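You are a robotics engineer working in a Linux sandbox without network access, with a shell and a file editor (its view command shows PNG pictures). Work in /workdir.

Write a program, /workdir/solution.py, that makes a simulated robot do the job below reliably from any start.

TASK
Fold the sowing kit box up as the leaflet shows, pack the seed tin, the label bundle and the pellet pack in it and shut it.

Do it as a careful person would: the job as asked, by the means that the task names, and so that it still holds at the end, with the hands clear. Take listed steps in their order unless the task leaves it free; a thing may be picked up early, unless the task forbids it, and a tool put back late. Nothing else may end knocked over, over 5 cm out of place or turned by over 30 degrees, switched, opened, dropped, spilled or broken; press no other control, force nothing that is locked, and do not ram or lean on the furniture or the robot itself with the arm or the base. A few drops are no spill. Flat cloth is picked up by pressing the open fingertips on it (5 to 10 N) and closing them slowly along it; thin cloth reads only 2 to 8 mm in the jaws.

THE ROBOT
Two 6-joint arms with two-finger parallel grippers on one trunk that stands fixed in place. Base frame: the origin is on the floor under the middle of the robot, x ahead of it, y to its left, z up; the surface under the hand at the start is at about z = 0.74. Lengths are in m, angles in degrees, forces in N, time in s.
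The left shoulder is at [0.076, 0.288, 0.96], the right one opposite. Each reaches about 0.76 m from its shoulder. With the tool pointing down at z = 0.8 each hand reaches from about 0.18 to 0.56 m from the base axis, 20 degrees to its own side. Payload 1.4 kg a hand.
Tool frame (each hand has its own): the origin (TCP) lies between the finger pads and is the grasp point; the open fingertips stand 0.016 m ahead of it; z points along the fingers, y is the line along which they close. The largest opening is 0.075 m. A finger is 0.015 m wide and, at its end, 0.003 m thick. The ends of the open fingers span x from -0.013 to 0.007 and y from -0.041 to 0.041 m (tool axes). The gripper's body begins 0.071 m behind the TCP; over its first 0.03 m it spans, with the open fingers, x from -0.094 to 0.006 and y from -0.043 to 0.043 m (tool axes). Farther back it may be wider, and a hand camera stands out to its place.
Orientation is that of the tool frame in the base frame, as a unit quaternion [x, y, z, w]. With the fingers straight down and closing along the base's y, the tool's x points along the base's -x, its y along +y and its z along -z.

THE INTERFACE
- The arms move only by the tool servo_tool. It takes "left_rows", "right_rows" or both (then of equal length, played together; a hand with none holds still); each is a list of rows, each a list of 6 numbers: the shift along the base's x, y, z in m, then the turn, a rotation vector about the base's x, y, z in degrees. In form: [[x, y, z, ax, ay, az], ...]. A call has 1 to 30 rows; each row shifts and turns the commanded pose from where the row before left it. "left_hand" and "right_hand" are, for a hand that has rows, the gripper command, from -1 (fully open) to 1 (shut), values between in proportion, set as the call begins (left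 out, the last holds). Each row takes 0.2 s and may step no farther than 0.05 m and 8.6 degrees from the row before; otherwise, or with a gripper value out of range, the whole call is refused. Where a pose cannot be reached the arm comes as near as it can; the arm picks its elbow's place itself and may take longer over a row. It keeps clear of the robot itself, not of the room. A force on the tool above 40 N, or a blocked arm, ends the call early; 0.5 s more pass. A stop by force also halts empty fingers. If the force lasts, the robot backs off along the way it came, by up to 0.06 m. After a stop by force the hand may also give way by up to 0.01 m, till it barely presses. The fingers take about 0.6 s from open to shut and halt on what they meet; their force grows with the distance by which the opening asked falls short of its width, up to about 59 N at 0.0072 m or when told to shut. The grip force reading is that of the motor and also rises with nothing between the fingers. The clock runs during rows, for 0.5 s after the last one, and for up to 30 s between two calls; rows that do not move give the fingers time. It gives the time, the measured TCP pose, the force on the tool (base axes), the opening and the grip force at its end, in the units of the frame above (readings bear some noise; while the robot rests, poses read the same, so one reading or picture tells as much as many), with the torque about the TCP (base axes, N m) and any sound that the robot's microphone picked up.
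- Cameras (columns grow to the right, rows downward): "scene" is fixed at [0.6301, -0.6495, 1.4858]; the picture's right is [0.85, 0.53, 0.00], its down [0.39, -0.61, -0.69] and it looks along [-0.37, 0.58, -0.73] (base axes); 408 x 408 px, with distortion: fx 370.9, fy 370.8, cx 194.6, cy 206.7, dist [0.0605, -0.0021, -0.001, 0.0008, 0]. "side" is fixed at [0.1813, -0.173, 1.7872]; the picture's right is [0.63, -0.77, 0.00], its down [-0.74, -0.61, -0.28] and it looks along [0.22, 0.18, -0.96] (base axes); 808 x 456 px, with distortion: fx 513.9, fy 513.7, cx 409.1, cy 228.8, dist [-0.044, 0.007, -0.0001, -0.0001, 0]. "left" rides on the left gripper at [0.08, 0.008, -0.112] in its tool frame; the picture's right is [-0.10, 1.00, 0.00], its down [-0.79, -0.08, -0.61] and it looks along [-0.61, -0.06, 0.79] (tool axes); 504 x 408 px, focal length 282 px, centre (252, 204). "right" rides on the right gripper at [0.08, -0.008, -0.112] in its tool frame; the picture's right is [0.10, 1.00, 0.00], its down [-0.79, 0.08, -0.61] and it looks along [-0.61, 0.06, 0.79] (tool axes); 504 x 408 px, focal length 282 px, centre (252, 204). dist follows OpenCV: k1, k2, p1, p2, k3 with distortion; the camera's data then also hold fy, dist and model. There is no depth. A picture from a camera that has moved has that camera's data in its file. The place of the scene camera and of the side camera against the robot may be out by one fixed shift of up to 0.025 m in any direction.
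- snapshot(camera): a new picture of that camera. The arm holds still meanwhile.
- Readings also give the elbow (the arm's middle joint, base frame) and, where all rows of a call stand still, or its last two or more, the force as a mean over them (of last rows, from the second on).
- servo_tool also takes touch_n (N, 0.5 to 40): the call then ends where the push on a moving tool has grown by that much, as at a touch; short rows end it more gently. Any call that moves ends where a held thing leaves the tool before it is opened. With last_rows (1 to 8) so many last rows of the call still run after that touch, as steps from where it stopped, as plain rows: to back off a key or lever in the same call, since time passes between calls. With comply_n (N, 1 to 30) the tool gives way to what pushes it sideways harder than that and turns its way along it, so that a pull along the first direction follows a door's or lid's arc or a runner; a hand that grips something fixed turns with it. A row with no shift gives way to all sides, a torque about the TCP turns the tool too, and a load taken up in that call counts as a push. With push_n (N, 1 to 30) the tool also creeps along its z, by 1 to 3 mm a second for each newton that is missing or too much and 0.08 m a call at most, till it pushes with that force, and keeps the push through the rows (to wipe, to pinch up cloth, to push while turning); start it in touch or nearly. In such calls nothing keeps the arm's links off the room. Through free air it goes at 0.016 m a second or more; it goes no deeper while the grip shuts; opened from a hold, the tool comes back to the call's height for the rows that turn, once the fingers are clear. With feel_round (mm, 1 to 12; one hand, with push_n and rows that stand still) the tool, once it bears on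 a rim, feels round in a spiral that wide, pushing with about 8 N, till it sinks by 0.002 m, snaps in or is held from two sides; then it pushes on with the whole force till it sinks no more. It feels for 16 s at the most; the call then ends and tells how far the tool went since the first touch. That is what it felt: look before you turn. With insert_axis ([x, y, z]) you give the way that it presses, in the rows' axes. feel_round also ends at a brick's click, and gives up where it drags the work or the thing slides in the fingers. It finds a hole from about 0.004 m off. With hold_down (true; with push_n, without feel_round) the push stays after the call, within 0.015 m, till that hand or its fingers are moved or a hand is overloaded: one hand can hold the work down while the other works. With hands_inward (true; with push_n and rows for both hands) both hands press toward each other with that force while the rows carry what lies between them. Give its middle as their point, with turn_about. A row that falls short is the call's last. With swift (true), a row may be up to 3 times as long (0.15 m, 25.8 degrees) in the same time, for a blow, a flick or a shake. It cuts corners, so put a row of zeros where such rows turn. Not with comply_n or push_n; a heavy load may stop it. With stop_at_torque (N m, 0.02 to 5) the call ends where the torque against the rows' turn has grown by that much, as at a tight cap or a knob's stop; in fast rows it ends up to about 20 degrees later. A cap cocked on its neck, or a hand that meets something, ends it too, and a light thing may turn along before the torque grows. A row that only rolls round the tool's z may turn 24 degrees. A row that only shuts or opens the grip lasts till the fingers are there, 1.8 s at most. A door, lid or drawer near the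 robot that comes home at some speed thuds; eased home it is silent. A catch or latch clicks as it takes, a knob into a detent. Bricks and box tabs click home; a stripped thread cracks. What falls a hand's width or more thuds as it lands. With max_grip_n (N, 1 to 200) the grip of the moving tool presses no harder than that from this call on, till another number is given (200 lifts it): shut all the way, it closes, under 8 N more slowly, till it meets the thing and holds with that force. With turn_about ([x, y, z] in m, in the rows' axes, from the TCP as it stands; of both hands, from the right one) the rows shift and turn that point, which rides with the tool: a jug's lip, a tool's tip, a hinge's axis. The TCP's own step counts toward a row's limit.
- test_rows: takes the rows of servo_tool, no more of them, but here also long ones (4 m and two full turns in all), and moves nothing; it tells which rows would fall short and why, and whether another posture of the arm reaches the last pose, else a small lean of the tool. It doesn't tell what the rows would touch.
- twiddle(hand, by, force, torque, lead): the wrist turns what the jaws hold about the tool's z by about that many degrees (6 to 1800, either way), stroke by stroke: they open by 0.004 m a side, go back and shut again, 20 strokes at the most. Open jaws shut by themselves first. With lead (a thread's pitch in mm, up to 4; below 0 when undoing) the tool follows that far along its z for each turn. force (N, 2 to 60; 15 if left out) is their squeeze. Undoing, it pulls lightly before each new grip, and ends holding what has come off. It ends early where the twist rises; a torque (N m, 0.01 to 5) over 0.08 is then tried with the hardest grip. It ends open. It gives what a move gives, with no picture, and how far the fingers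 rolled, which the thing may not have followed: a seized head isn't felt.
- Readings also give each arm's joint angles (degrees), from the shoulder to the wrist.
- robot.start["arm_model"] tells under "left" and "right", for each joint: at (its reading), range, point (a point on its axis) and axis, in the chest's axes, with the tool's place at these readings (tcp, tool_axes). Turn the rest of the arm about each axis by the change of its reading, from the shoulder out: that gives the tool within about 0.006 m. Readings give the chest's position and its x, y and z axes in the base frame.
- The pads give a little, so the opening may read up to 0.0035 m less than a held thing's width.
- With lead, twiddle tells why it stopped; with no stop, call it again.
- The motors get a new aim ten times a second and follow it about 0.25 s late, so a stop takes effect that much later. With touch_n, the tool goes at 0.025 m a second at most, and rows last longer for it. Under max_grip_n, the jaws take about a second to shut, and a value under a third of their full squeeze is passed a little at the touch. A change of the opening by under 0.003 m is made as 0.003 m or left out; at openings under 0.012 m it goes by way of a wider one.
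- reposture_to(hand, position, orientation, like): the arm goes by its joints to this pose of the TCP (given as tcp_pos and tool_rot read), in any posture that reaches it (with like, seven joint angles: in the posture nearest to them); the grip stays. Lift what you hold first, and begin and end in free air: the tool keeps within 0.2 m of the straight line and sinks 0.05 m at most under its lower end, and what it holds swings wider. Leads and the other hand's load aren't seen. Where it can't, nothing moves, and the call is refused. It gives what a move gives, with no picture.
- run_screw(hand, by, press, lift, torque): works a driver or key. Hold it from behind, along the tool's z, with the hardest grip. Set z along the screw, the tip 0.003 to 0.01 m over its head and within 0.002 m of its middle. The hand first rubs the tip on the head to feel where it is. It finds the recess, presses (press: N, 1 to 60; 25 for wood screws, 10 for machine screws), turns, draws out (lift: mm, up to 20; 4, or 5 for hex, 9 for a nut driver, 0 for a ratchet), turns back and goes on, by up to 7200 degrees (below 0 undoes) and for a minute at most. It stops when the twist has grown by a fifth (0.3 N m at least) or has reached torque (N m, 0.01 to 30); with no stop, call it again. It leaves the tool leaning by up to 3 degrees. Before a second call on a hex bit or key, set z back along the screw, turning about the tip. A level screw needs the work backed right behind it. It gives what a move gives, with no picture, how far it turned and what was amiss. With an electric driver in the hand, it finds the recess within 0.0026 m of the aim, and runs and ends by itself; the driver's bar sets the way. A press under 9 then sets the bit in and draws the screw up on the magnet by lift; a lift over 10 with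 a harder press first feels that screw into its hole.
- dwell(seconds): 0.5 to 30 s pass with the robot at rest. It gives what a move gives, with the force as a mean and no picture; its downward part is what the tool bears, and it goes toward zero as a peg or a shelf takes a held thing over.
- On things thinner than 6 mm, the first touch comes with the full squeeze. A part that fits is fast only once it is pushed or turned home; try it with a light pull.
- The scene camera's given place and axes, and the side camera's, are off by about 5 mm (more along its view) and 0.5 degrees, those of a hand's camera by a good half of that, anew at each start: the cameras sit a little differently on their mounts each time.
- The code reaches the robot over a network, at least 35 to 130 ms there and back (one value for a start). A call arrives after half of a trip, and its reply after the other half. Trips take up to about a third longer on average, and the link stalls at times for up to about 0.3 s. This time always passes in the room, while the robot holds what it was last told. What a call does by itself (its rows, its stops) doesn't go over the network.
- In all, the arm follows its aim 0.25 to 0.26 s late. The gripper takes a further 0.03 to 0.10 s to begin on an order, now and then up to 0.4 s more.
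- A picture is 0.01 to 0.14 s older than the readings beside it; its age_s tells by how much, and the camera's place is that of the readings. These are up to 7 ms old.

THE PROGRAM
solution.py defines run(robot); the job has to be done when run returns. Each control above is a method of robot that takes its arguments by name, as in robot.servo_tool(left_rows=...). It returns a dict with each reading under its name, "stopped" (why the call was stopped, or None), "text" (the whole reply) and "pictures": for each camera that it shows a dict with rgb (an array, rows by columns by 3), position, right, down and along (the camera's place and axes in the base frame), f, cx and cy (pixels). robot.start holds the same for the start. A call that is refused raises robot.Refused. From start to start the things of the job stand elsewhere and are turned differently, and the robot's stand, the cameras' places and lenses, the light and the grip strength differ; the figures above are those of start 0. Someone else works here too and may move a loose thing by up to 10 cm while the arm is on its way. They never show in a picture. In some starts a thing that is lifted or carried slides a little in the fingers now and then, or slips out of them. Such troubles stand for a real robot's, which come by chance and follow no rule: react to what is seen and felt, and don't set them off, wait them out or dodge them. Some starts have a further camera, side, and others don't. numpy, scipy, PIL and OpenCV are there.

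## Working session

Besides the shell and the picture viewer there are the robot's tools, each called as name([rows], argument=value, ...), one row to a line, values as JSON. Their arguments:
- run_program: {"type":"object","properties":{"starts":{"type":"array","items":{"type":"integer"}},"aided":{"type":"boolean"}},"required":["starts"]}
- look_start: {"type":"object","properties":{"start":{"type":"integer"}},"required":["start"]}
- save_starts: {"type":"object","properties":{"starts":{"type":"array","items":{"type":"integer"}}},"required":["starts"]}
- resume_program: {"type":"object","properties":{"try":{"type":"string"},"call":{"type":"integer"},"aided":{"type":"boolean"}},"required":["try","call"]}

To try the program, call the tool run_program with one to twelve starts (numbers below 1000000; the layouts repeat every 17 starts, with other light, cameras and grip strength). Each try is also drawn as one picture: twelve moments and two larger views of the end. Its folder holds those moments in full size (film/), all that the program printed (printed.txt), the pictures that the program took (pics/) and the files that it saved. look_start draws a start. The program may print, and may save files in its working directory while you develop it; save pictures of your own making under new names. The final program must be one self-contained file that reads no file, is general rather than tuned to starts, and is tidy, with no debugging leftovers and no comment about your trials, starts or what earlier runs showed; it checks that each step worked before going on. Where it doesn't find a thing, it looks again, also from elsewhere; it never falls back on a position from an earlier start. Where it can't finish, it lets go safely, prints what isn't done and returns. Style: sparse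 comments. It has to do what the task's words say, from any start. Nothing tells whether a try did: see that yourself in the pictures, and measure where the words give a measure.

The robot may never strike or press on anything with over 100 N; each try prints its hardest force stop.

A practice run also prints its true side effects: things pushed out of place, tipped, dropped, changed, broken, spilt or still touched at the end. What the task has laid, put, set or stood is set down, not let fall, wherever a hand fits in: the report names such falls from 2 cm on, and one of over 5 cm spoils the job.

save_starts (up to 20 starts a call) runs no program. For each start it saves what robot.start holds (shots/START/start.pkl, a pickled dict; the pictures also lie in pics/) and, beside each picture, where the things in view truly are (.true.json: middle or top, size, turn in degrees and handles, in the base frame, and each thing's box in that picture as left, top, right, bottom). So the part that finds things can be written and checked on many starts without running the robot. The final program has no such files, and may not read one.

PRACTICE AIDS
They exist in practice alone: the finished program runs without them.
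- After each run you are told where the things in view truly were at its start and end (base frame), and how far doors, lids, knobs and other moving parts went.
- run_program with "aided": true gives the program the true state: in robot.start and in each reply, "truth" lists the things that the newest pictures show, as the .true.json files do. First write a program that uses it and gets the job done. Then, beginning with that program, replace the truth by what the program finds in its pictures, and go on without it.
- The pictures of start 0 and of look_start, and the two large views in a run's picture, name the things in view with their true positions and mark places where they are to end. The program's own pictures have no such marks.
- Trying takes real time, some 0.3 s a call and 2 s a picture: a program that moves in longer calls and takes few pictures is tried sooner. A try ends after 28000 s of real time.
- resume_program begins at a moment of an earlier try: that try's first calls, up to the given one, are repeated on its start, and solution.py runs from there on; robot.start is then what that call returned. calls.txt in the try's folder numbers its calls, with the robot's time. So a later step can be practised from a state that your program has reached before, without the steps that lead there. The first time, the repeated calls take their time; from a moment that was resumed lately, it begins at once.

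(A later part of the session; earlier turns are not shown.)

```bash
cd /workdir && cat src/j_main.py src/e_job.py && cat dev/rec.py && cat mk sx
```

```text
    def go_home(self):
        if self.arms.clicks > 1:
            return self.tow(self.home)
        flat = [n for n in self.box.flat() if n != 'wall top']
        spots = [s for n, s in DRAG_SPOTS if n in flat and self.on_table(vec(self.box.world(vec(*s, 0)), self.home.world(vec(*s, 0)))).min() > 0.012]
        self.shift(self.home, spots)

    def astray(self):
        return max(abs(self.box.x - self.home.x) / 0.008, abs(self.box.y - self.home.y) / 0.018, abs(wrap(self.box.yaw - self.home.yaw)) / 3.5)

    def ears(self, end, least, *arguments):
        for word in HANDS:
            name = f'{word} {end} ear'
            if self.box.angles[name] < (least if self.tries[f'turn the {name} in'] < 3 else 62):
                yield f'turn the {name} in', functools.partial(self.fold_ear, name, *arguments), [name], [f'{word} side']

    def steps(self):
        """What is still to do, in order: what it is called, the action, the creases it changes and those it may stir."""
        a, do = self.box.angles, functools.partial
        sides = [('left', -1), ('right', 1)]
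        walls = ['left side', 'right side']
        rolled = a['front wall'] > 80
        flat = bool(a['back wall'] + a['lid'] < 12)
        if a['back wall'] + a['lid'] > 166:
            return
        for name in SIZES:
            if name not in self.items and not self.calibrated and self.tries[f'find the {name}'] < 2:
                yield f'find the {name}', do(self.search, name), None, None
        for name, item in self.items.items():
            if flat and not (rolled and self.packed(name)) and self.in_the_way(item):
                yield f'put the {name} aside', do(self.put_aside, name), [], []
        if self.astray() > (1.6 if rolled else 3 if self.calibrated else 1) * max(self.slides - 2, 1):
            yield 'slide the box within reach', self.go_home, [], []
        if not self.calibrated:
            yield 'measure the blank', self.calibrate, None, None
        if not rolled:
            for name in walls:
                if a[name] < 11:
                    yield f'lift the {name}', do(self.lift_edge, name, [0, 0.03, -0.03]), [name], []
            for word, s in sides:
                name, holds = f'{word} side', [(s * x, y) for y in (0.03, -0.03, 0.06, -0.06, 0.1, -0.1) for x in (-0.01, -0.04)]
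                if a[name] < (40 if max(a[f'{word} front ear'], a[f'{word} back ear']) > 30 else 86 if self.tries[f'fold the {name} up'] < 3 else 65):
                    yield f'fold the {name} up', do(self.fold_over, name, 168, [0, 0.03, -0.03], holds, 12), family(name), []
            if sum(a[name] for name in FRONT) < 11:
                yield 'lift the inner wall', do(self.lift_edge, 'inner wall', [0, 0.02, -0.02]), ['inner wall'], FRONT[:1]
            yield from self.ears('front', 62, 155, [(0, 0.06), (0, 0.1), (0, 0.15), (0, 0.2)])
            yield from self.ears('back', 82, 160, [(0, -0.1), (0, -0.15)] if a['front wall'] < 10 else FLOOR, 20)
            down = a['front wall'] < 30 and a['wall top'] + a['inner wall'] < 75
            for name in walls:
                if name not in self.righted and (a[name] < 78 or not down):
                    yield f'push the {name} upright', do(self.right_side, name, INSIDE + [(0, 0.1), (0, 0.15)]), [], family(name)
            if down:
                yield 'fold the front wall up', do(self.raise_front, INSIDE), ['front wall', 'inner wall'], walls
            yield 'roll the front wall over the ears', do(self.roll_front, INSIDE), FRONT, walls
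        if self.arms.clicks < 2 and self.tries['click the tabs home'] < 4:
            yield 'click the tabs home', self.seat_front, FRONT, []
        if a['back wall'] < 15:
            yield from self.ears('back', 80, 160, FLOOR + [(0, 0.18)] * flat, 20)
        if flat:
            for word, s in sides:
                name = f'{word} lid wing'
                if a[name] < 11:
                    yield f'lift the {name}', do(self.lift_edge, name, [-s * 0.013, s * 0.012]), [name], []
            if a['lid flap'] < 11:
                yield 'lift the lid flap', do(self.lift_edge, 'lid flap', [0, 0.02, -0.02]), ['lid flap'], []
            for word, s in sides:
                name, holds = f'{word} lid wing', [(s * x, y) for y in (0.135, 0.16, 0.11) for x in (-0.06, -0.035, 0)]
                if a[name] < 90:
                    yield f'fold the {name} in', do(self.fold_over, name, 176, [-s * 0.013, s * 0.012], holds, 12), [name], []
            if a['lid flap'] < 45:
                yield 'fold the lid flap in', do(self.fold_over, 'lid flap', 120, [0, 0.03, -0.03], [(0, 0.14), (0, 0.16), (0, 0.11)]), ['lid flap'], []
            yield 'lift the lid', do(self.lift_lid, FLOOR), ['back wall', 'lid'], ['lid flap']
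        if a['back wall'] < 22 or not self.tries['fold the back wall up']:
            yield 'fold the back wall up', do(self.raise_back, FLOOR), ['back wall', 'lid'], ['lid flap']
        for name in SIZES:
            if name not in self.items:
                yield f'find the {name}', do(self.search, name), None, None
            if not self.packed(name):
                yield f'pack the {name}', do(self.pack, name), [], ['base']
        yield 'shut the lid', self.shut_lid, ['back wall', 'lid', 'lid flap'], []

    def recover(self):
        """Lets go of whatever the hands hold and takes them up out of the way."""
        arms = self.arms
        arms.fleeing, self.holder = True, None
        for hand in HANDS:
            with contextlib.suppress(Trouble):
                q = arms.joints(hand)
                p, R = fk(hand, q)
                arms.move(hand, q, step=0.02)
                if arms.reading[hand + '_grip_force'] > 4 and arms.width(hand) > 0.002:
                    if self.taken and p[2] > TABLE + 0.02:
                        with contextlib.suppress(Trouble):
                            arms.move(hand, moved(hand, q, (TABLE + 0.012 - p[2]) * EZ), step=0.005, touch_n=6)
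                        q = arms.joints(hand)
                    arms.jaws(hand, min(arms.width(hand) + (0.012 if self.taken else 0.045), WIDE))
                if p[2] < TABLE + 0.12:
                    back = moved(hand, q, -0.05 * R[:, 2])
                    arms.move(hand, [back, moved(hand, back, 0.05 * EZ)], step=0.015)
        for hand in HANDS:
            with contextlib.suppress(Trouble):
                self.park(hand)
        arms.fleeing = False

    def work(self):
        self.survey()
        tries = self.tries
        while step := next(self.steps(), None):
            self.doing, action, changed, loose = step
            tries[self.doing] += 1
            self.slides = self.slides + 1 if action == self.go_home else 0
            if tries[self.doing] > (30 if self.slides else 10):
                raise Trouble('every try failed')
            self.attempt = 1 if self.slides else tries[self.doing]
            say('STEP', self.doing, tries[self.doing])
            try:
                action()
            except OutOfReach as trouble:
                say('REACH', trouble)
                if self.astray() < 1:
                    self.home = self.homes()[tries[self.doing] % 5]
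                changed, loose = [], []
                try:
                    self.go_home()
                except Trouble:
                    self.recover()
            except Trouble as trouble:
                say('TROUBLE', trouble)
                self.recover()
            self.attempt = 1
            if changed is not None:
                self.look(changed, [n for n in loose if n != 'base'])
        for hand in HANDS:
            self.park(hand)


def run(robot):
    job = Job(robot)
    try:
        job.work()
    except Trouble as trouble:
        job.recover()
        print(f'Not done: could not {job.doing} ({trouble}), nor what follows it.')


PARK = {'left': vec(15, 0, 100, 60, 0, 0), 'right': vec(-15, 0, 100, 60, 0, 0)}
FRONT = ['front wall', 'wall top', 'inner wall']
ROLLED = {'front wall': 90, 'wall top': 80, 'inner wall': 100, 'left front ear': 90, 'right front ear': 90}
SPRUNG_BACK = 52
NOSE = vec(0.0015, 0, TIP)
CORNERS = np.array([NOSE + (x, y, 0) for x in (-0.0055, 0.0055) for y in (-0.003, 0.003)])
GRASP = vec(0, 0, 0.012)
GRIP = 18
SLIP = 0.26
INSIDE = [(0, 0.04), (0.03, 0.04), (-0.03, 0.04), (0, 0.025), (0, 0.055)]
FLOOR = [(0, -0.015), (0, -0.03), (0, 0), (0.02, -0.02), (-0.02, -0.02)]
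DRAG_SPOTS = [('base', (0, 0)), ('lid', (0, 0.2)), ('front wall', (0, -0.1)), ('inner wall', (0, -0.155)), ('lid', (0, 0.25)),
              ('back wall', (0, 0.1)), ('lid', (0.05, 0.2)), ('lid', (-0.05, 0.2)), ('base', (0.04, -0.02)), ('base', (-0.04, -0.02))]
PLACES = {'seed tin': (-0.036, -0.011, 0), 'label bundle': (0, 0.038, 0), 'pellet pack': (0.028, -0.014, 90)}


def astride(out, roll, lean, flip):
    """Tool axes with the jaws across a crease: rolled about it and leant along it."""
    along = np.cross(out, EZ)
    z = -EZ * cosd(lean) + along * sind(lean)
    return rot(along, roll) @ np.c_[np.cross(flip * out, z), flip * out, z]


def leaning(azimuth, tilt, spin):
    """Tool axes with the fingers down and the hand leant toward an azimuth."""
    return rot(EZ, azimuth) @ rot(EY, tilt) @ rot(EZ, spin - azimuth) @ DOWN


def upright_axes():
    R = leaning(*grid(range(0, 360, 45), (0, 15, 30, 42), range(0, 360, 30)))
    return R[np.unique(np.round(R.reshape(-1, 9), 3) + 0.0, axis=0, return_index=True)[1]]


UPRIGHT = upright_axes()
LOWEST = CORNERS[np.argmin(UPRIGHT[:, 2] @ CORNERS.T, axis=1)]


def low_corner(R):
    return 0.0015 + np.clip(-R[2, 0] * 0.05, -0.0055, 0.0055)


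def moved(hand, q, shift):
    """Joint angles with the tool shifted, or raised at the shoulder where that is out of reach."""
    p, R = fk(hand, q)
    there, margin = ik(hand, p + shift, R)
    return there if margin > 1 else np.clip(q + vec(0, -150, 0, 0, 0, 0) * shift[2], *LIMITS.T)


def worth(room):
    """The first millimetres of room count most, and with none it cannot be done."""
    return np.where(room > 0, 20 * np.tanh(np.maximum(room, 0) / 9), -np.inf)


class Job:
    def __init__(self, robot):
        self.arms = Arms(robot)
        self.eyes = Eyes(self.arms)
        self.box = Box(0.4, 0.15, 0)
        self.leaflet = Leaflet(vec(0.53, -0.15, TABLE), vec(0.53, 0.6, TABLE))
        self.table, self.home, self.items = None, None, {}
        self.holder, self.held_at, self.taken = None, None, None
        self.tries, self.calibrated, self.doing = collections.Counter(), False, 'find the box'
        self.slides, self.attempt, self.dice, self.righted = 0, 1, np.random.default_rng(0), set()

    def rooms(self, hand, q, width, slabs=(), tip=0.012):
        """How much room each posture leaves to the trunk, the table, the leaflet and the things, in steps of 2 mm."""
        p, R = fk(hand, q)
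        spheres = arm_spheres(hand, q, width)
        gap = np.minimum(trunk_gap(spheres), (spheres[..., 18:, 2] - spheres[..., 18:, 3]).min(-1) - TABLE)
        shape = hand_points(hand, round(width, 3))
        shape = shape[shape[:, 2] < TIP - tip]
        points = p[..., None, :] + shape @ np.swapaxes(R, -1, -2)
        gap = np.minimum(gap, ((points[..., 2] - TABLE) / np.clip((TIP - shape[:, 2]) / 0.1, 0.12, 1)).min(-1))
        gap = np.minimum(gap, self.leaflet.gap(spheres))
        slabs = list(slabs) + [item.slab() for name, item in self.items.items() if name != self.taken and not (self.taken and self.packed(name))]
        return 500 * np.minimum(gap, 3 * (slab_gap(points, slabs) - 0.002))

    def room(self, hand, q, width, slabs=(), other=None, tip=0.012):
        other = self.arms.spheres(OTHER[hand]) if other is None else other
        return min(self.rooms(hand, q, width, slabs, tip).min(), 500 * sphere_gap(arm_spheres(hand, q, width), other).min())

    def whim(self):
        """A cost that makes a new try go about it in another way."""
        return self.dice.uniform(0, 4 * min(self.attempt - 1, 3))

    def choose(self, options, what):
        """The option with most room. Each is (cost, hand, joints, margin, keywords for room, result)."""
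        best, result = -np.inf, None
        options = [(cost + self.whim(), *rest) for cost, *rest in options]
        for cost, hand, q, margin, keywords, value in sorted(options, key=lambda o: o[0] - min(o[3], 20)):
            if min(margin, 20) - cost <= best or margin < 2:
                continue
            room = min(margin, 20, self.room(hand, q, **keywords))
            if room > 0 and room - cost > best:
                best, result = room - cost, value
        if result is None:
            raise OutOfReach(f'no way to reach {what}')
        return result

    def travel(self, hand, goal, width=None, rest=0):
        """Through free air to the joint angles of the goal."""
        arms = self.arms
        start = arms.aimed(hand)
        opening = max(arms.width(hand), width or 0)

        aside = 0.07 * SIDE[hand] * EY
        vias = [[], [PARK[hand]]] + [[moved(hand, goal, aside + (x, 0, 0.03))] for x in (0, -0.05, 0.05)]
        best = None
        for height, via in itertools.product((0, 0.04, 0.08, 0.14), vias):
            knots = [start, moved(hand, start, height * EZ), *via, moved(hand, goal, height * EZ), goal]
            path = np.vstack([np.linspace(a, b, int(np.abs(b - a).max() / 5) + 2)[1:] for a, b in zip(knots, knots[1:])])
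            room = min(self.room(hand, path, opening, self.box.slabs(), tip=-0.1), 12)
            if best is None or room - 0.03 * len(path) > best[0]:
                best = room - 0.03 * len(path), path, room
            if room == 12:
                break
        ends = self.room(hand, vec(start, goal), opening, self.box.slabs(), tip=-0.1)
        if best[2] < min(ends, 0) - 1:
            raise Trouble(f'no free way for the {hand} hand')
        arms.move(hand, np.vstack([best[1]] + [goal] * rest), width, step=0.045, turn=8, max_grip_n=200)

    def park(self, hand):
        if np.abs(self.arms.aimed(hand) - PARK[hand]).max() > 3:
            self.travel(hand, PARK[hand])
        if self.arms.adrift[hand]:
            self.arms.rehome(hand, PARK[hand])
import sys;sys.path.insert(0,'/workdir/dev')
from plan import *
import cv2,json
def records(run):
    f=open(glob.glob(f'/workdir/runs/{run}*/rec.pkl')[0],'rb');out=[]
    try:
        while True: out.append(pickle.load(f))
    except EOFError: return out
def job_of(d,run=None):
    class R: start=pickle.load(open('/workdir/shots/0/start.pkl','rb'))
    j=Job(R());restore(j,d);return j
def views_of(r,j):
    V=[]
    for h,p,w in r['shots']:
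        p=dict(p);p['rgb']=cv2.imdecode(np.frombuffer(p['rgb'],'u1'),1)
        v=View(h,p,j.eyes.mounts[h],w,j.eyes.tints.get(h));j.eyes.tints[h]=v.tint;j.eyes.place(v);V.append(v)
    return V
def true_box(r):
    s=Spy.__new__(Spy);s.truth=r['truth'];s.fresh={k:r['truth'][k] for k in r['seen']};return s.box()
def draw(v,box=None,items=(),k=1):
    im=cv2.resize(np.clip(v.rgb,0,255).astype('u1'),None,fx=k,fy=k,interpolation=cv2.INTER_CUBIC)
    if box:
        p,uv,n,o,outer,_=v.edges(box,PANELS)
        for a,b in zip(uv,outer): cv2.circle(im,tuple((a*k*16-8).astype(int)),12,(255,0,0) if b else (0,255,0),-1,cv2.LINE_AA,4)
    for i in items:
        for sh in (1,0.22)[:1+('bundle' in i.name)]: cv2.polylines(im,[cv2.convexHull((v.project(i.points(sh))*k*16-8).astype('i4'))],True,(255,0,255),1,cv2.LINE_AA,4)
    return im
def save(ims,cols=3,name='m'):
    ims=list(ims);ims+=[0*ims[0]]*(-len(ims)%cols)
    cv2.imwrite(f'/workdir/pics/{name}.png',np.vstack([np.hstack(ims[i:i+cols]) for i in range(0,len(ims),cols)])[...,::-1])
#!/bin/bash
# mk 'python options' [start|-] [run:call ...]
export OMP_NUM_THREADS=1 OPENBLAS_NUM_THREADS=1
cd /workdir; python - "${@:3}" > /tmp/state.py <<'P'
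import sys,glob,pickle,zlib
B=[]
for a in sys.argv[1:]:
    run,n=a.split(':'); b=None
    f=open(glob.glob(f'runs/{run}*/states.pkl')[0],'rb')
    try:
        while True:
            d=pickle.load(f)
            if d['n']==int(n): b=d
    except EOFError: pass
    assert b; B.append(b)
print('\nSTATE_BYTES =',repr(zlib.compress(pickle.dumps(B)) if B else None))
P
cat src/*.py /tmp/state.py dev/shim.py > solution.py
if [ -f "$1" ]; then cat "$1" >> solution.py; else echo "$1" >> solution.py; fi
if [ "$2" != "-" ]; then python dev/dry.py ${2:-0}; else python -m py_compile solution.py; fi
#!/bin/bash
# only the retries and troubles of the given runs
for r in "$@"; do for d in /workdir/runs/$r*; do echo "=== $(basename $d)"; awk '/^(LOOK|SURVEY|CALIBRATE|SEARCH)/{split($2,a,"#");n=a[2]} /^STEP/{ if ($NF>1 && $0!~/slide/) printf "%s@%s; ", substr($0,6), n } /^(REACH|TROUBLE|FAILED|CRASH|STOPPED|DONE)|surprise/{printf "<%s> ", substr($0,1,70)} END{print ""}' $d/out.txt | sed 's/the //g'; done; done
```

```bash
cd /workdir && cat src/g_lid.py src/h_items.py
```

```text
    def drags(self, hand, spots, states):
        """Ways to lead a fingertip along with a spot of the card while the box moves through these states."""
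        R, corner = UPRIGHT, LOWEST
        found = []
        for spot in spots:
            keep, room, joints = np.arange(len(R)), np.full(len(R), 20.0), np.zeros((len(R), len(states), 6))
            places = vec(*[box.world(vec(*spot, CARD)) for box in states])
            places += SLIP * (places - places.mean(0))
            for k, box in enumerate(states):
                axes = rot(EZ, box.yaw - states[0].yaw) @ R[keep]
                joints[keep, k], margin = ik(hand, places[k] - apply(axes, corner[keep]), axes)
                keep, margin = keep[margin > 6], margin[margin > 6]
                room[keep] = np.minimum.reduce([room[keep], margin - 3, self.rooms(hand, joints[keep, k], 0, raised([box]))])
                keep = keep[room[keep] > 2]
            found += [(worth(room[i]) - 8 * (1 + R[i, 2, 2]), joints[i], places, R[i], corner[i]) for i in keep]
        return sorted(found, key=lambda f: -f[0])[:150]

    def shift(self, goal, spots, press=8):
        """Slides the box toward a pose under a fingertip of each hand. The fingertips slip a little on the way."""
        arms, box = self.arms, self.box
        way = vec(goal.x - box.x, goal.y - box.y, wrap(goal.yaw - box.yaw))
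        way /= np.ceil((np.linalg.norm(way[:2]) + 0.002 * abs(way[2])) / 0.13 + 1e-6)
        states = [Box(*(vec(box.x, box.y, box.yaw) + t * way), box.angles) for t in np.linspace(0, 1, 4)]
        left, right = found = [self.drags(h, spots, states) for h in HANDS]
        if not left or not right:
            raise OutOfReach('no way to slide the box')
        spheres = [arm_spheres(h, vec(*[f[1] for f in fs]), 0) for h, fs in zip(HANDS, found)]
        gaps = np.min([sphere_gap(spheres[0][:, k], spheres[1][:, k]) for k in range(4)], axis=0)
        span = cdist([f[2][0] for f in left], [f[2][0] for f in right])
        score = worth(500 * gaps - 8) + vec(*[f[0] for f in left])[:, None] + [f[0] for f in right] + 60 * np.minimum(span, 0.2)
        score[span < 0.09] = -np.inf
        if score.max() == -np.inf:
            raise OutOfReach('no way to slide the box')
        chosen = {h: fs[i][2:] for h, fs, i in zip(HANDS, found, np.unravel_index(np.argmax(score), score.shape))}
        say('shift', round(score.max(), 1), fmt(way * (1e3, 1e3, 1), 0), *[f'{h} {fmt(box.local(c[0][0]) * 1e3, 0)} {fmt(-c[1][:, 2], 2)}' for h, c in chosen.items()])
        for hand in HANDS:
            self.park(hand)
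        turns, paths, ends = rot(EZ, np.linspace(0, way[2], 4)), {}, {}
        for hand, (places, R, corner) in chosen.items():
            self.hold(hand, places[0], R, corner, press)
            places = places + (self.held_at - places[0]) * (1, 1, 0)
            heading = unit(np.gradient(places, axis=0) + 1e-9)
            paths[hand] = solve(hand, places, turns @ R, corner, press * (0.35 * heading - EZ))
            ends[hand] = places[-1] + 0.002 * heading[-1]
        arms.run(paths, step=0.013)
        for _ in range(3):
            short = {h: (ends[h] - arms.point(h, corner)) * (1, 1, 0) for h, (_, _, corner) in chosen.items()}
            if max(map(np.linalg.norm, short.values())) < 0.004:
                break
            arms.run({h: [moved(h, arms.aimed(h), short[h])] for h in HANDS})
        self.box, self.holder = states[-1], None
        places = {h: np.r_[arms.point(h, corner)[:2], TABLE + CARD] for h, (_, _, corner) in chosen.items()}
        arms.run({h: [solve(h, places[h] + z * EZ, turns[-1] @ R, corner) for z in (0, 0.02, 0.07)] for h, (_, R, corner) in chosen.items()}, step=0.02)

    def tow(self, goal):
        """Slides the tray to a pose by its rolled wall."""
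        arms, box = self.arms, self.box
        way = vec(goal.x - box.x, goal.y - box.y, wrap(goal.yaw - box.yaw))
        states = [Box(*(vec(box.x, box.y, box.yaw) + t * way), box.angles) for t in np.linspace(0, 1, 7)]
        places, point, options = vec(*[s.world(vec(0, -0.0735, 0.032)) for s in states]), TIP * EZ, []
        for hand, flip, lean in itertools.product(HANDS, (1, -1), range(-40, 41, 10)):
            R = vec(*[s.axes @ astride(-EY, 0, lean, flip) for s in states])
            q, margin = ik(hand, places - R @ point, R)
            keywords = dict(width=0.04, other=arm_spheres(OTHER[hand], PARK[OTHER[hand]], WIDE))
            options.append((0.2 * abs(lean), hand, q, margin.min(), keywords, (hand, R, q)))
        hand, R, q = self.choose(options, 'the front wall')
        say('tow', hand, fmt(way * (1e3, 1e3, 1), 0), fmt(-R[0][:, 2], 2))
        self.park(OTHER[hand])
        self.travel(hand, moved(hand, q[0], 0.06 * EZ), 0.04)
        lead = arms.settle(hand, places[0], R[0], point, 0.002)
        if not 0.004 < arms.jaws(hand, 0, 15) < 0.016:
            raise Trouble('the front wall is not in the jaws')
        arms.move(hand, solve(hand, places + lead, R, point), step=0.01, turn=3)
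        lead = arms.settle(hand, places[-1], R[-1], point, 0.002, lead)
        arms.jaws(hand, 0.035)
        arms.move(hand, [moved(hand, arms.aimed(hand), h * EZ) for h in (0.03, 0.06)], step=0.02)
        self.relocate(states[-1])

    def nose_works(self, outward, places, forces, states, skip, tilts, hands=HANDS):
        """The ways to lead shut fingers along places with the hand leant outward."""
        swing, tilt, spin = grid((-30, -15, 0, 15, 30), tilts, range(0, 360, 30))
        R, works = self.box.axes @ leaning(outward + swing, tilt, spin), []
        for hand in hands:
            q, margin = ik(hand, places[:, None] - R @ NOSE, R)
            for i in np.flatnonzero(margin.min(0) > 4):
                aims = solve(hand, places, R[i], NOSE, forces)
                room = min(min(self.rooms(hand, a, 0, s.slabs(skip)) for a, s in zip(q[:, i], states)), margin[:, i].min(), joint_room(aims).min() + 4, 20)
                cost = 0.1 * abs(swing[i]) + 0.3 * abs(tilt[i] - tilts[0]) + 5 * max(-R[i, 2, 0], 0)
                works.append((room, cost, hand, q[:, i], aims, 0, (hand, R[i], q[:, i])))
        return works

    def on_panel(self, states, name, ys):
        return vec(*[s.frames()[name][0] @ (0, y, 0) + s.frames()[name][1] for s, y in zip(states, ys)])

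    def lift_lid(self, holds):
        """Carries the lid up by its flap, drawn taut, so that the back wall is creased and keeps it off the table."""
        arms, angles = self.arms, self.box.angles
        total = np.linspace(angles['back wall'] + angles['lid'], 63, 61)
        states = [self.box.but(back_wall=0.85 * a, lid=0.15 * a) for a in total]
        places = self.on_panel(states, 'lid flap', 0 * total + 0.286)
        rolls, widths = np.minimum(angles['lid flap'] - 88 + total, 18), 0 * total + 0.003
        points, forces = np.tile(TIP * EZ, (61, 1)), rot(EX, total) @ vec(0, 1.5, 1) @ self.box.axes.T
        path = [a[::10] for a in (states, places, rolls, points, widths + 0.02, forces)]
        (hand, flip, lean, q), stance, score = self.pair(self.astride_works(EY, *path, ['lid', 'lid flap']), holds, path[0], 14, forces[30], 'the lid')
        say('lid', round(score, 1), hand, flip, lean, 'hold', stance[0], fmt(self.box.local(stance[1]) * 1e3), fmt(-stance[2][:, 2] @ self.box.axes, 2))
        self.take_hold(stance)
        R, point = self.astride_tool(EY, rolls, points, flip, lean)
        self.travel(hand, solve(hand, places[0] - 0.07 * R[0][:, 2], R[0], point[0]), 0.03)
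        arms.settle(hand, places[0], R[0], point[0], 0.003)
        say('jaws', arms.jaws(hand, 0, 14))
        at = self.follow(hand, places, R, point, forces, limit=9, stride=0.03)
        back = np.arange(at, min(at - 1, 13), -6)
        self.bear(hand, [solve(hand, places[k], R[k], point[k]) for k in back], np.zeros(3), step=0.025)
        arms.jaws(hand, 0.04)
        k = back[-1]
        arms.move(hand, solve(hand, places[k] - 0.07 * R[k][:, 2], R[k], point[k]))
        self.box = self.box.but(back_wall=20, lid=2)

    def raise_back(self, holds):
        """Gets under the lid and slides down it toward its crease while pushing the back wall up against the ears."""
        arms, angles, behind = self.arms, self.box.angles, self.box.axes[:, 1]
        creased = angles['lid'] > 24
        lid = angles['lid'] + np.minimum(np.arange(121), 14)
        wall = np.interp(range(121), (14 * creased, 120), (angles['back wall'], 93))
        states, total = [self.box.but(back_wall=a, lid=b) for a, b in zip(wall, lid)], wall + lid
        ys = np.interp(total, (60, 76), (0.25, 0.128)) if creased else np.interp(total, (52, total[-1] - 8), (0.25, 0.158))
        places = self.on_panel(states, 'lid', ys)
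        forces = vec(*[0.8 * self.pushing(s, ['back wall'], p) for s, p in zip(states, places)])
        forces -= 3 * ((ys < 0.135) & (wall < 45))[:, None] * behind
        path = [a[::20] for a in (places, forces, states)]
        works = self.nose_works(90, *path, ['back wall', 'lid', 'lid flap'], (58, 50, 66))
        (hand, R, q), stance, score = self.pair(works, holds, path[2], 16, forces[-1], 'the lid')
        say('lid', round(score, 1), hand, fmt(-R[:, 2] @ self.box.axes, 2), fmt(R[:, 0] @ self.box.axes, 2), 'hold', stance[0], fmt(self.box.local(stance[1]) * 1e3), fmt(-stance[2][:, 2] @ self.box.axes, 2))
        self.take_hold(stance)
        under = places[0] - 0.012 * states[0].frames()['lid'][0][:, 2]
        outside = under + (max(behind @ (self.on_panel(states[:1], 'lid flap', [0.31])[0] - under), 0.02) + 0.01) * behind
        self.travel(hand, solve(hand, outside + 0.04 * EZ, R, NOSE), 0)
        arms.move(hand, solve(hand, outside, R, NOSE), step=0.02)
        arms.settle(hand, under, R, NOSE, 0.003)
        at = self.follow(hand, places, np.tile(R, (121, 1, 1)), np.tile(NOSE, (121, 1)), forces, limit=11, stride=0.018 - 0.006 * creased)
        self.bear(hand, solve(hand, np.vstack([places[at::-10], outside]) + self.slid(), R, NOSE), np.zeros(3), step=0.025)
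        self.box = self.box.but(back_wall=max(rest_after(wall[at]) - 8, angles['back wall']))

    def shut_lid(self):
        """One hand's open fingers hold the back wall up and the lid half down; the other tucks the flap in."""
        arms, box = self.arms, self.box
        angles, behind, width = box.angles, box.axes[:, 1], 0.048
        t = np.linspace(0, 1, 41)
        wall, lid = np.interp(t, (0, 0.8), (angles['back wall'], 91)), np.interp(t, (0, 0.8, 1), (angles['lid'], max(angles['lid'], 46), 56))
        rising = [box.but(back_wall=a, lid=b) for a, b in zip(wall, lid)]
        places, rolls = self.on_panel(rising, 'lid', np.maximum(0.0765 + 0.057 / sind(wall), 0.164)), np.interp(lid, (46, 62), (-57, -44))
        forces = np.interp(t, (0, 0.8), (1, 4.5))[:, None] * -behind - np.interp(t, (0.4, 1), (0, 2))[:, None] * EZ
        tucking = [box.but(back_wall=87, lid=a, lid_flap=b) for a, b in zip(62 + 6 * t, np.interp(t, (0, 1), (angles['lid flap'], 106)))]
        spots = self.on_panel(tucking, 'lid flap', 0 * t + 0.293) - 0.002 * vec(*[s.frames()['lid flap'][0][:, 2] for s in tucking])
        pushes = vec(*[0.8 * self.pushing(s, ['lid flap'], p) for s, p in zip(tucking, spots)])
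        stop = box.world(vec(0, -0.08, 0.036))
        upper, lower = np.tile((0, -width / 2 - 0.0015, TIP), (41, 1)), vec(0, width / 2 + 0.0015, TIP)
        backs = self.astride_works(EY, *[a[::10] for a in (rising, places, rolls, upper, 0 * t + width, 2 * forces)], list(PANELS))
        fronts = self.nose_works(270, np.r_[[stop], spots[::10]], np.r_[[6 * behind], pushes[::10]], rising[:1] + tucking[::10], list(PANELS), (52, 45, 58))
        options = [(worth(a[0]) + worth(b[0]) - a[1] - b[1], a[6], b[6]) for a in backs for b in fronts if a[2] != b[2] and min(a[0], b[0]) > 0]
        if not options:
            raise OutOfReach('no way to reach the lid with both hands')
        score, (hand, flip, lean, _), (other, axes, _) = max(options, key=lambda o: o[0])
        say('shut', round(score, 1), hand, flip, lean, other, fmt(-axes[:, 2] @ box.axes, 2), fmt(axes[:, 0] @ box.axes, 2))
        R, point = self.astride_tool(EY, rolls, upper, flip, lean)
        self.park(hand)
        self.travel(other, solve(other, stop - 0.03 * behind + 0.04 * EZ, axes, NOSE), 0)
        lead = arms.settle(other, stop - 0.006 * behind, axes, NOSE, 0.002)
        self.holder, self.held_at = (other, stop + lead, axes, NOSE, 0), stop
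        self.travel(hand, solve(hand, places[0] + 0.08 * behind + 0.04 * EZ, R[0], point[0]), width)
        arms.move(hand, solve(hand, places[0] + 0.05 * behind, R[0], point[0]), step=0.02)
        arms.settle(hand, places[0] + 0.012 * behind, R[0], point[0], 0.002)
        self.follow(hand, places, R, point, forces, limit=11, stride=0.012, share=1.0)
        roll, (tool, tip) = rolls[-1], self.astride_tool(EY, rolls[-1], lower, flip, lean)
        place, shift = arms.point(hand, tip), self.slid()
        for _ in range(4):
            tool = self.astride_tool(EY, roll, lower, flip, lean)[0]
            self.bear(hand, [solve(hand, place, tool, tip, -3 * EZ - behind)], np.zeros(3))
            high = arms.point(hand, point[-1])[2] - TABLE - 0.0705
            say('  lid held', round(roll), round(high * 1e3, 1))
            if abs(high) < 0.0012:
                break
            roll = np.clip(roll + 1500 * high, -60, -42)
        start = spots[0] + 0.012 * EZ - 0.008 * behind
        arms.move(other, [solve(other, p + shift, axes, NOSE) for p in (stop - 0.04 * behind, start - 0.04 * behind)], step=0.02)
        self.holder, self.held_at = (hand, place, tool, tip, 3), place - shift
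        arms.settle(other, start + self.slid(), axes, NOSE, 0.003)
        self.follow(other, spots, np.tile(axes, (41, 1, 1)), np.tile(NOSE, (41, 1)), pushes, limit=16, stride=0.009, share=1.0)
        here, place = arms.point(other, NOSE), self.held_at + self.slid()
        lead = arms.aimed(other) - solve(other, here, axes, NOSE)

        def closing(roll, force):
            (tool, low), (_, high) = (self.astride_tool(EY, roll, p, flip, lean) for p in (lower, upper[0]))
            return solve(hand, place + tool @ (high - low), tool, high, force)

        for roll, press, z in zip(np.linspace(roll, -27, 5)[1:], (5, 6, 8, 9), np.linspace(here[2], TABLE + 0.058, 5)[1:]):
            arms.run({hand: [closing(roll, -press * EZ - 4 * behind)], other: [solve(other, vec(*here[:2], z), axes, NOSE) + lead]}, step=0.008)
        here = arms.point(other, NOSE)
        top = box.world(vec(0, -0.05, 0.053)) + self.slid()
        arms.run({hand: [closing(-25, -9 * EZ - behind)], other: [solve(other, here + d, axes, NOSE) for d in (0 * EZ, -0.015 * behind + 0.003 * EZ, -0.02 * behind + 0.05 * EZ)]}, step=0.015)
        arms.move(other, solve(other, top + 0.05 * EZ, axes, NOSE), step=0.015)
        for press in (1, 4, 8):
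            arms.move(other, solve(other, top, axes, NOSE, -press * EZ), step=0.012)
        self.holder = None
        tool, tip = self.astride_tool(EY, -20, lower, flip, lean)
        arms.move(hand, [solve(hand, place + d, tool, tip) for d in (0 * EZ, 0.01 * behind + 0.01 * EZ, 0.02 * behind + 0.08 * EZ)])
        arms.move(other, [solve(other, top + z * EZ, axes, NOSE) for z in (0, 0.02, 0.08)], step=0.012)
        self.box = box.but(back_wall=88, lid=94, lid_flap=86, left_lid_wing=92, right_lid_wing=92)

    def grasps(self, item):
        """Ways to take a thing across its width: the tool's axes in its frame and the tool's point at its middle."""
        turn, lean, flip = grid(range(0, 180, 20) if item.round else [0], (0, 15, -15, 30, -30, 40, -40, 48, -48), (1, -1))
        R = vec(*[rot(EZ, t) @ astride(EY, 0, a, f) for t, a, f in zip(turn, lean, flip)])
        depth = (0.008 - 0.0055 * np.abs(sind(lean))) / cosd(lean)
        return R, np.c_[0 * lean - 0.001, 0 * lean, TIP - depth], np.abs(lean)

    def carries(self, item, goals):
        """For each way to take a thing its best goals, by merit. Goals are (cost, place, yaw)."""
        costs, places, yaws = map(np.array, zip(*goals))
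        costs = costs + 0.02 * np.abs(wrap(yaws - item.yaw))
        R, points, leans = self.grasps(item)
        slabs, found = raised([self.box]), []

        def merits(hand, q, margin, width):
            return worth(np.minimum(margin - 3, self.rooms(hand, q, width, slabs)))

        for hand in HANDS:
            axes = rot(EZ, item.yaw) @ R
            start = merits(hand, *ik(hand, item.place + GRASP - apply(axes, points), axes), min(item.size[1] + 0.03, WIDE)) - 0.2 * leans
            for i in np.argsort(-start)[:min(np.isfinite(start).sum(), 50)]:
                axes = rot(EZ, yaws) @ R[i]
                q, margin = ik(hand, places + GRASP - axes @ points[i], axes)
                k = np.argsort(np.where(margin > 6, costs, np.inf))[:50]
                total = start[i] + merits(hand, q[k], margin[k], item.size[1] + 0.004) - costs[k] - self.whim()
                n = np.argmax(total)
                if total[n] > -np.inf:
                    found.append((total[n], hand, R[i], points[i], Item(item.name, places[k[n]], yaws[k[n]])))
        return sorted(found, key=lambda f: -f[0])

    def carry_path(self, hand, item, goal, R, point):
        """The lowest way from where a thing lies to above its goal, and its cost."""
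        heights, slabs = vec(0.012, 0.036, 0.064, 0.1, 0.14, 0.19), raised([self.box])
        things = slabs + [other.slab() for name, other in self.items.items() if name != item.name]
        across = unit(np.cross(goal.place - item.place, EZ) + 1e-6)
        routes = [[(item.place + goal.place) / 2 + d * across] for d in (0, -0.08, 0.08)]
        routes += [self.box.world(np.c_[np.full(len(ys), x), ys, np.zeros(len(ys))]) for x in (-0.14, 0.14) for ys in ([0], [0.25, 0.06])]
        best, result, turn = np.inf, None, wrap(goal.yaw - item.yaw)
        for route, turn in itertools.product(routes, (turn, turn - 360 * np.sign(turn))[:1 + (abs(turn) > 90)]):
            knots = [item.place, *route, goal.place]
            way = np.vstack([np.linspace(a, b, int(np.linalg.norm(b - a) / 0.012) + 8) for a, b in zip(knots, knots[1:])])
            frames = rot(EZ, item.yaw + turn * np.minimum(np.linspace(0, 1.3, len(way)), 1))[:, None]
            places = way[:, None] * (1, 1, 0) + (TABLE + heights[:, None]) * EZ
            q, margin = ik(hand, places + GRASP - frames @ R @ point, frames @ R)
            if margin.max(1).min() < 2:
                continue
            load = places[..., None, :] + item.outline() @ np.swapaxes(frames, -1, -2)
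            free = (margin > 2) & (self.rooms(hand, q, item.size[1], slabs) > 0) & (slab_gap(load, things) > 0.008)
            free &= (self.leaflet.gap(np.concatenate([load, 0 * load[..., :1]], -1)) > 0.01) & (self.on_table(places) > 0)
            level = np.maximum.accumulate(np.r_[free.argmax(1)[1:], free[-1].argmax()])
            cost = 300 * np.maximum(heights[level], 4 * heights[level] - 0.2).sum() * np.linalg.norm(np.diff(way, axis=0), axis=1).mean()
            if free[np.arange(len(way)), level].all() and cost < best:
                best, result = cost, q[np.arange(len(way)), level]
        return result, best

    def carry(self, name, goals):
        """Takes a thing to the best of these goals; tells whether there was a way to one."""
        arms, item = self.arms, self.items[name]
        self.taken, best, plan = name, -np.inf, None
        for merit, hand, R, point, goal in self.carries(item, goals)[:40]:
            if merit - 5 > best:
                total = merit - self.carry_path(hand, item, goal, R, point)[1]
                if total > best:
                    best, plan = total, (hand, R, point, goal)
        if plan is None:
            return False
        hand, R, point, goal = plan
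        say('carry', name, round(best, 1), hand, fmt(-(rot(EZ, item.yaw) @ R)[:, 2], 2), 'to', fmt(goal.place * 1e3, 0), round(goal.yaw))
        self.park(OTHER[hand])
        axes, width = rot(EZ, item.yaw) @ R, item.size[1]
        self.travel(hand, moved(hand, solve(hand, item.place + GRASP, axes, point), 0.08 * EZ), min(width + 0.035, WIDE))
        item = self.look_again(hand, item)
        axes, (path, _) = rot(EZ, item.yaw) @ R, self.carry_path(hand, item, goal, R, point)
        if path is None:
            raise Trouble(f'the {name} lies otherwise than it seemed')
        lead = arms.settle(hand, item.place + GRASP + 0.025 * EZ, axes, point, 0.002)
        arms.move(hand, solve(hand, item.place + GRASP + lead, axes, point), step=0.01)
        lead = arms.settle(hand, item.place + GRASP, axes, point, 0.002, lead)
        held = arms.jaws(hand, 0, GRIP)
        say('  held', round(held * 1e3, 1))
        if abs(held - width) > 0.007:
            raise Trouble(f'the {name} is not in the jaws')
        axes = rot(EZ, goal.yaw) @ R
        arms.move(hand, path, step=0.025, carry=True)
        above = np.r_[goal.place[:2], fk(hand, path[-1])[0][2] + (axes @ point)[2]]
        lead = arms.settle(hand, above, axes, point, 0.002, carry=True)
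        arms.move(hand, solve(hand, goal.place + GRASP + lead + 0.008 * EZ, axes, point), step=0.012, carry=True)
        lead = arms.settle(hand, goal.place + GRASP + 0.005 * EZ, axes, point, 0.002, lead, carry=True)
        arms.move(hand, solve(hand, goal.place + GRASP + lead, axes, point, -2 * EZ), step=0.005)
        self.items[name] = goal
        arms.jaws(hand, held + 0.009)
        here = solve(hand, arms.point(hand, point), axes, point)
        arms.move(hand, [moved(hand, here, h * EZ) for h in (0.02, 0.05, 0.08)], step=0.02)
        return True

    def look_again(self, hand, item):
        """Makes sure, from just above it, that a thing still lies where it was seen."""
        self.arms.move(hand, [self.arms.aimed(hand)])
        self.note_items([self.eyes.take(hand)], [item.name])
        seen = self.items.get(item.name)
        if seen is None:
            raise Trouble(f'the {item.name} is gone')
        seen.yaw = item.yaw + (0 if item.round else wrap(seen.yaw - item.yaw, 180))
        if np.linalg.norm(seen.place - item.place) > 0.025 or abs(seen.yaw - item.yaw) > 15:
            raise Trouble(f'the {item.name} has moved')
        return seen

    def pull(self, item):
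        """Draws a thing that cannot be grasped where it lies toward a hand, under a fingertip."""
        arms, options = self.arms, []
        swing, tilt, spin = grid((-20, 0, 20), (0, 20, 35, 45, 52, 58, 63), range(0, 360, 30))
        for hand, along, bearing in itertools.product(HANDS, (0, -0.25, 0.25), (0, -30, 30, -60, 60)):
            place = Item(item.name, item.place, item.yaw).place + item.size[2] * EZ + along * item.size[0] * rot(EZ, item.yaw)[:, 0]
            toward = np.degrees(np.arctan2(*(shoulder(hand) - place)[1::-1]))
            way = np.linspace(0, 0.1, 4)[:, None] * rot(EZ, toward + bearing)[:, 0]
            others = [other.slab() for other in self.items.values() if other.name != item.name] + self.box.slabs()
            if slab_gap((item.points() + way[1:, None]).reshape(-1, 3), others) > 0.005:
                R = leaning(toward + swing, tilt, spin)
                q, margin = ik(hand, (place + way)[:, None] - R @ NOSE, R)
                keywords = dict(width=0, slabs=raised([self.box]), other=arm_spheres(OTHER[hand], PARK[OTHER[hand]], WIDE))
                options += [(0.1 * (tilt[i] + abs(bearing)) + 20 * abs(along), hand, q[:, i], margin[:, i].min(), keywords,
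                             (hand, R[i], place, way[-1])) for i in range(len(R))]
        hand, R, place, way = self.choose(options, 'the ' + item.name)
        say('pull', item.name, hand, fmt(-R[:, 2], 2), fmt(place * 1e3, 0), fmt(way * 1e3, 0))
        point = vec(low_corner(R), 0, TIP)
        self.park(OTHER[hand])
        self.travel(hand, moved(hand, solve(hand, place, R, point), 0.05 * EZ), 0)
        lead = arms.settle(hand, place + 0.008 * EZ, R, point, 0.003)
        arms.move(hand, [solve(hand, place + lead + t * way, R, point, -3 * EZ) for t in np.linspace(0, 1, 6)], step=0.01)
        arms.move(hand, [solve(hand, place + way + h * EZ, R, point) for h in (0.01, 0.06)], step=0.02)
        self.items[item.name] = Item(item.name, item.place + way, item.yaw)

    def workspace(self):
        """Points that the blank covers on its way home, with those that the fingers need round it there."""
        box, home = self.box, self.home
        way = vec(home.x - box.x, home.y - box.y, wrap(home.yaw - box.yaw))
        card = np.vstack([MARKS[name][0][::3] for name in PANELS] + [MARKS[name][2] for name in PANELS])
        around = grid(np.arange(-0.14, 0.15, 0.02), np.arange(-0.19, 0.34, 0.02), [0]).T
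        return np.vstack([Box(*(vec(box.x, box.y, box.yaw) + t * way)).world(card) for t in np.linspace(0, 1, 8)] + [home.world(around)])

    def on_table(self, points):
        """How far inside the table's edge each point lies."""
        return -(points[..., :2] @ self.table[:, :2].T + self.table[:, 2]).max(-1)

    def in_the_way(self, item):
        return cdist(item.points()[:, :2], self.workspace()[:, :2]).min() < 0.012

    def put_aside(self, name):
        item, workspace, goals = self.items[name], self.workspace()[:, :2], []
        others = np.vstack([other.points()[:, :2] for other in self.items.values() if other.name != name] + [[[0, 0]]])
        for x, y, yaw in grid(np.arange(0.24, 0.62, 0.02), np.arange(-0.5, 0.51, 0.02), (0, 90)[:2 - item.round]).T:
            there = Item(name, (x, y, TABLE), yaw)
            points = there.points()[:16]
            if self.on_table(points).min() > 0.015 and cdist(points[:, :2], others).min() > 0.04:
                room = cdist(points[:, :2], workspace).min()
                reach = min(np.linalg.norm((there.place - shoulder(h))[:2]) for h in HANDS)
                if room > 0.022:
                    cost = 15 * np.linalg.norm(there.place - item.place) + 150 * (max(0.04 - room, 0) + max(reach - 0.46, 0))
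                    cost += 25 * np.linalg.norm(there.place - self.home.world(vec(0, 0, 0)))
                    goals += [(cost, there.place, yaw + a) for a in (range(0, 360, 45) if item.round else (0, 180))]
        if not goals:
            raise OutOfReach(f'no place to put the {name} aside')
        if not self.carry(name, goals):
            self.pull(item)

    def packed(self, name):
        return name in self.items and (np.abs(self.box.local(self.items[name].place)[:2]) < 0.072).all()

    def relocate(self, box):
        """Notes a new state of the box, with the things in it."""
        for name, item in self.items.items():
            if self.packed(name):
                self.items[name] = Item(name, box.world(self.box.local(item.place)), item.yaw + box.yaw - self.box.yaw)
        self.box = box

    def pack(self, name):
        box, goals = self.box, []
        inside = [other.slab() for other in self.items.values() if self.packed(other.name)]
        for mirror in (1, -1):
            slots = {n: Item(n, box.world(vec(mirror * x, y, CARD)), box.yaw + yaw) for n, (x, y, yaw) in PLACES.items() if not self.packed(n)}
            crowded = sum(slab_gap((slot.points() + slot.place) / 2, inside) < 0.004 for slot in slots.values())
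            slot = slots[name]
            for dx, dy, turn in grid((0, -0.005, 0.005), (0, -0.006, 0.006), range(0, 360, 20 if slot.round else 180)).T:
                there = Item(name, slot.place + box.axes @ (dx, dy, 0), slot.yaw + turn)
                on_top = slab_gap((there.points() + there.place) / 2, inside) < 0.004
                goals.append((600 * np.hypot(dx, dy) + 100 * (crowded + on_top), there.place + 0.02 * on_top * EZ, there.yaw))
        if not self.carry(name, goals):
            if self.astray() > 1:
                raise OutOfReach(f'no way to carry the {name} to the box')
            self.put_aside(name)
```

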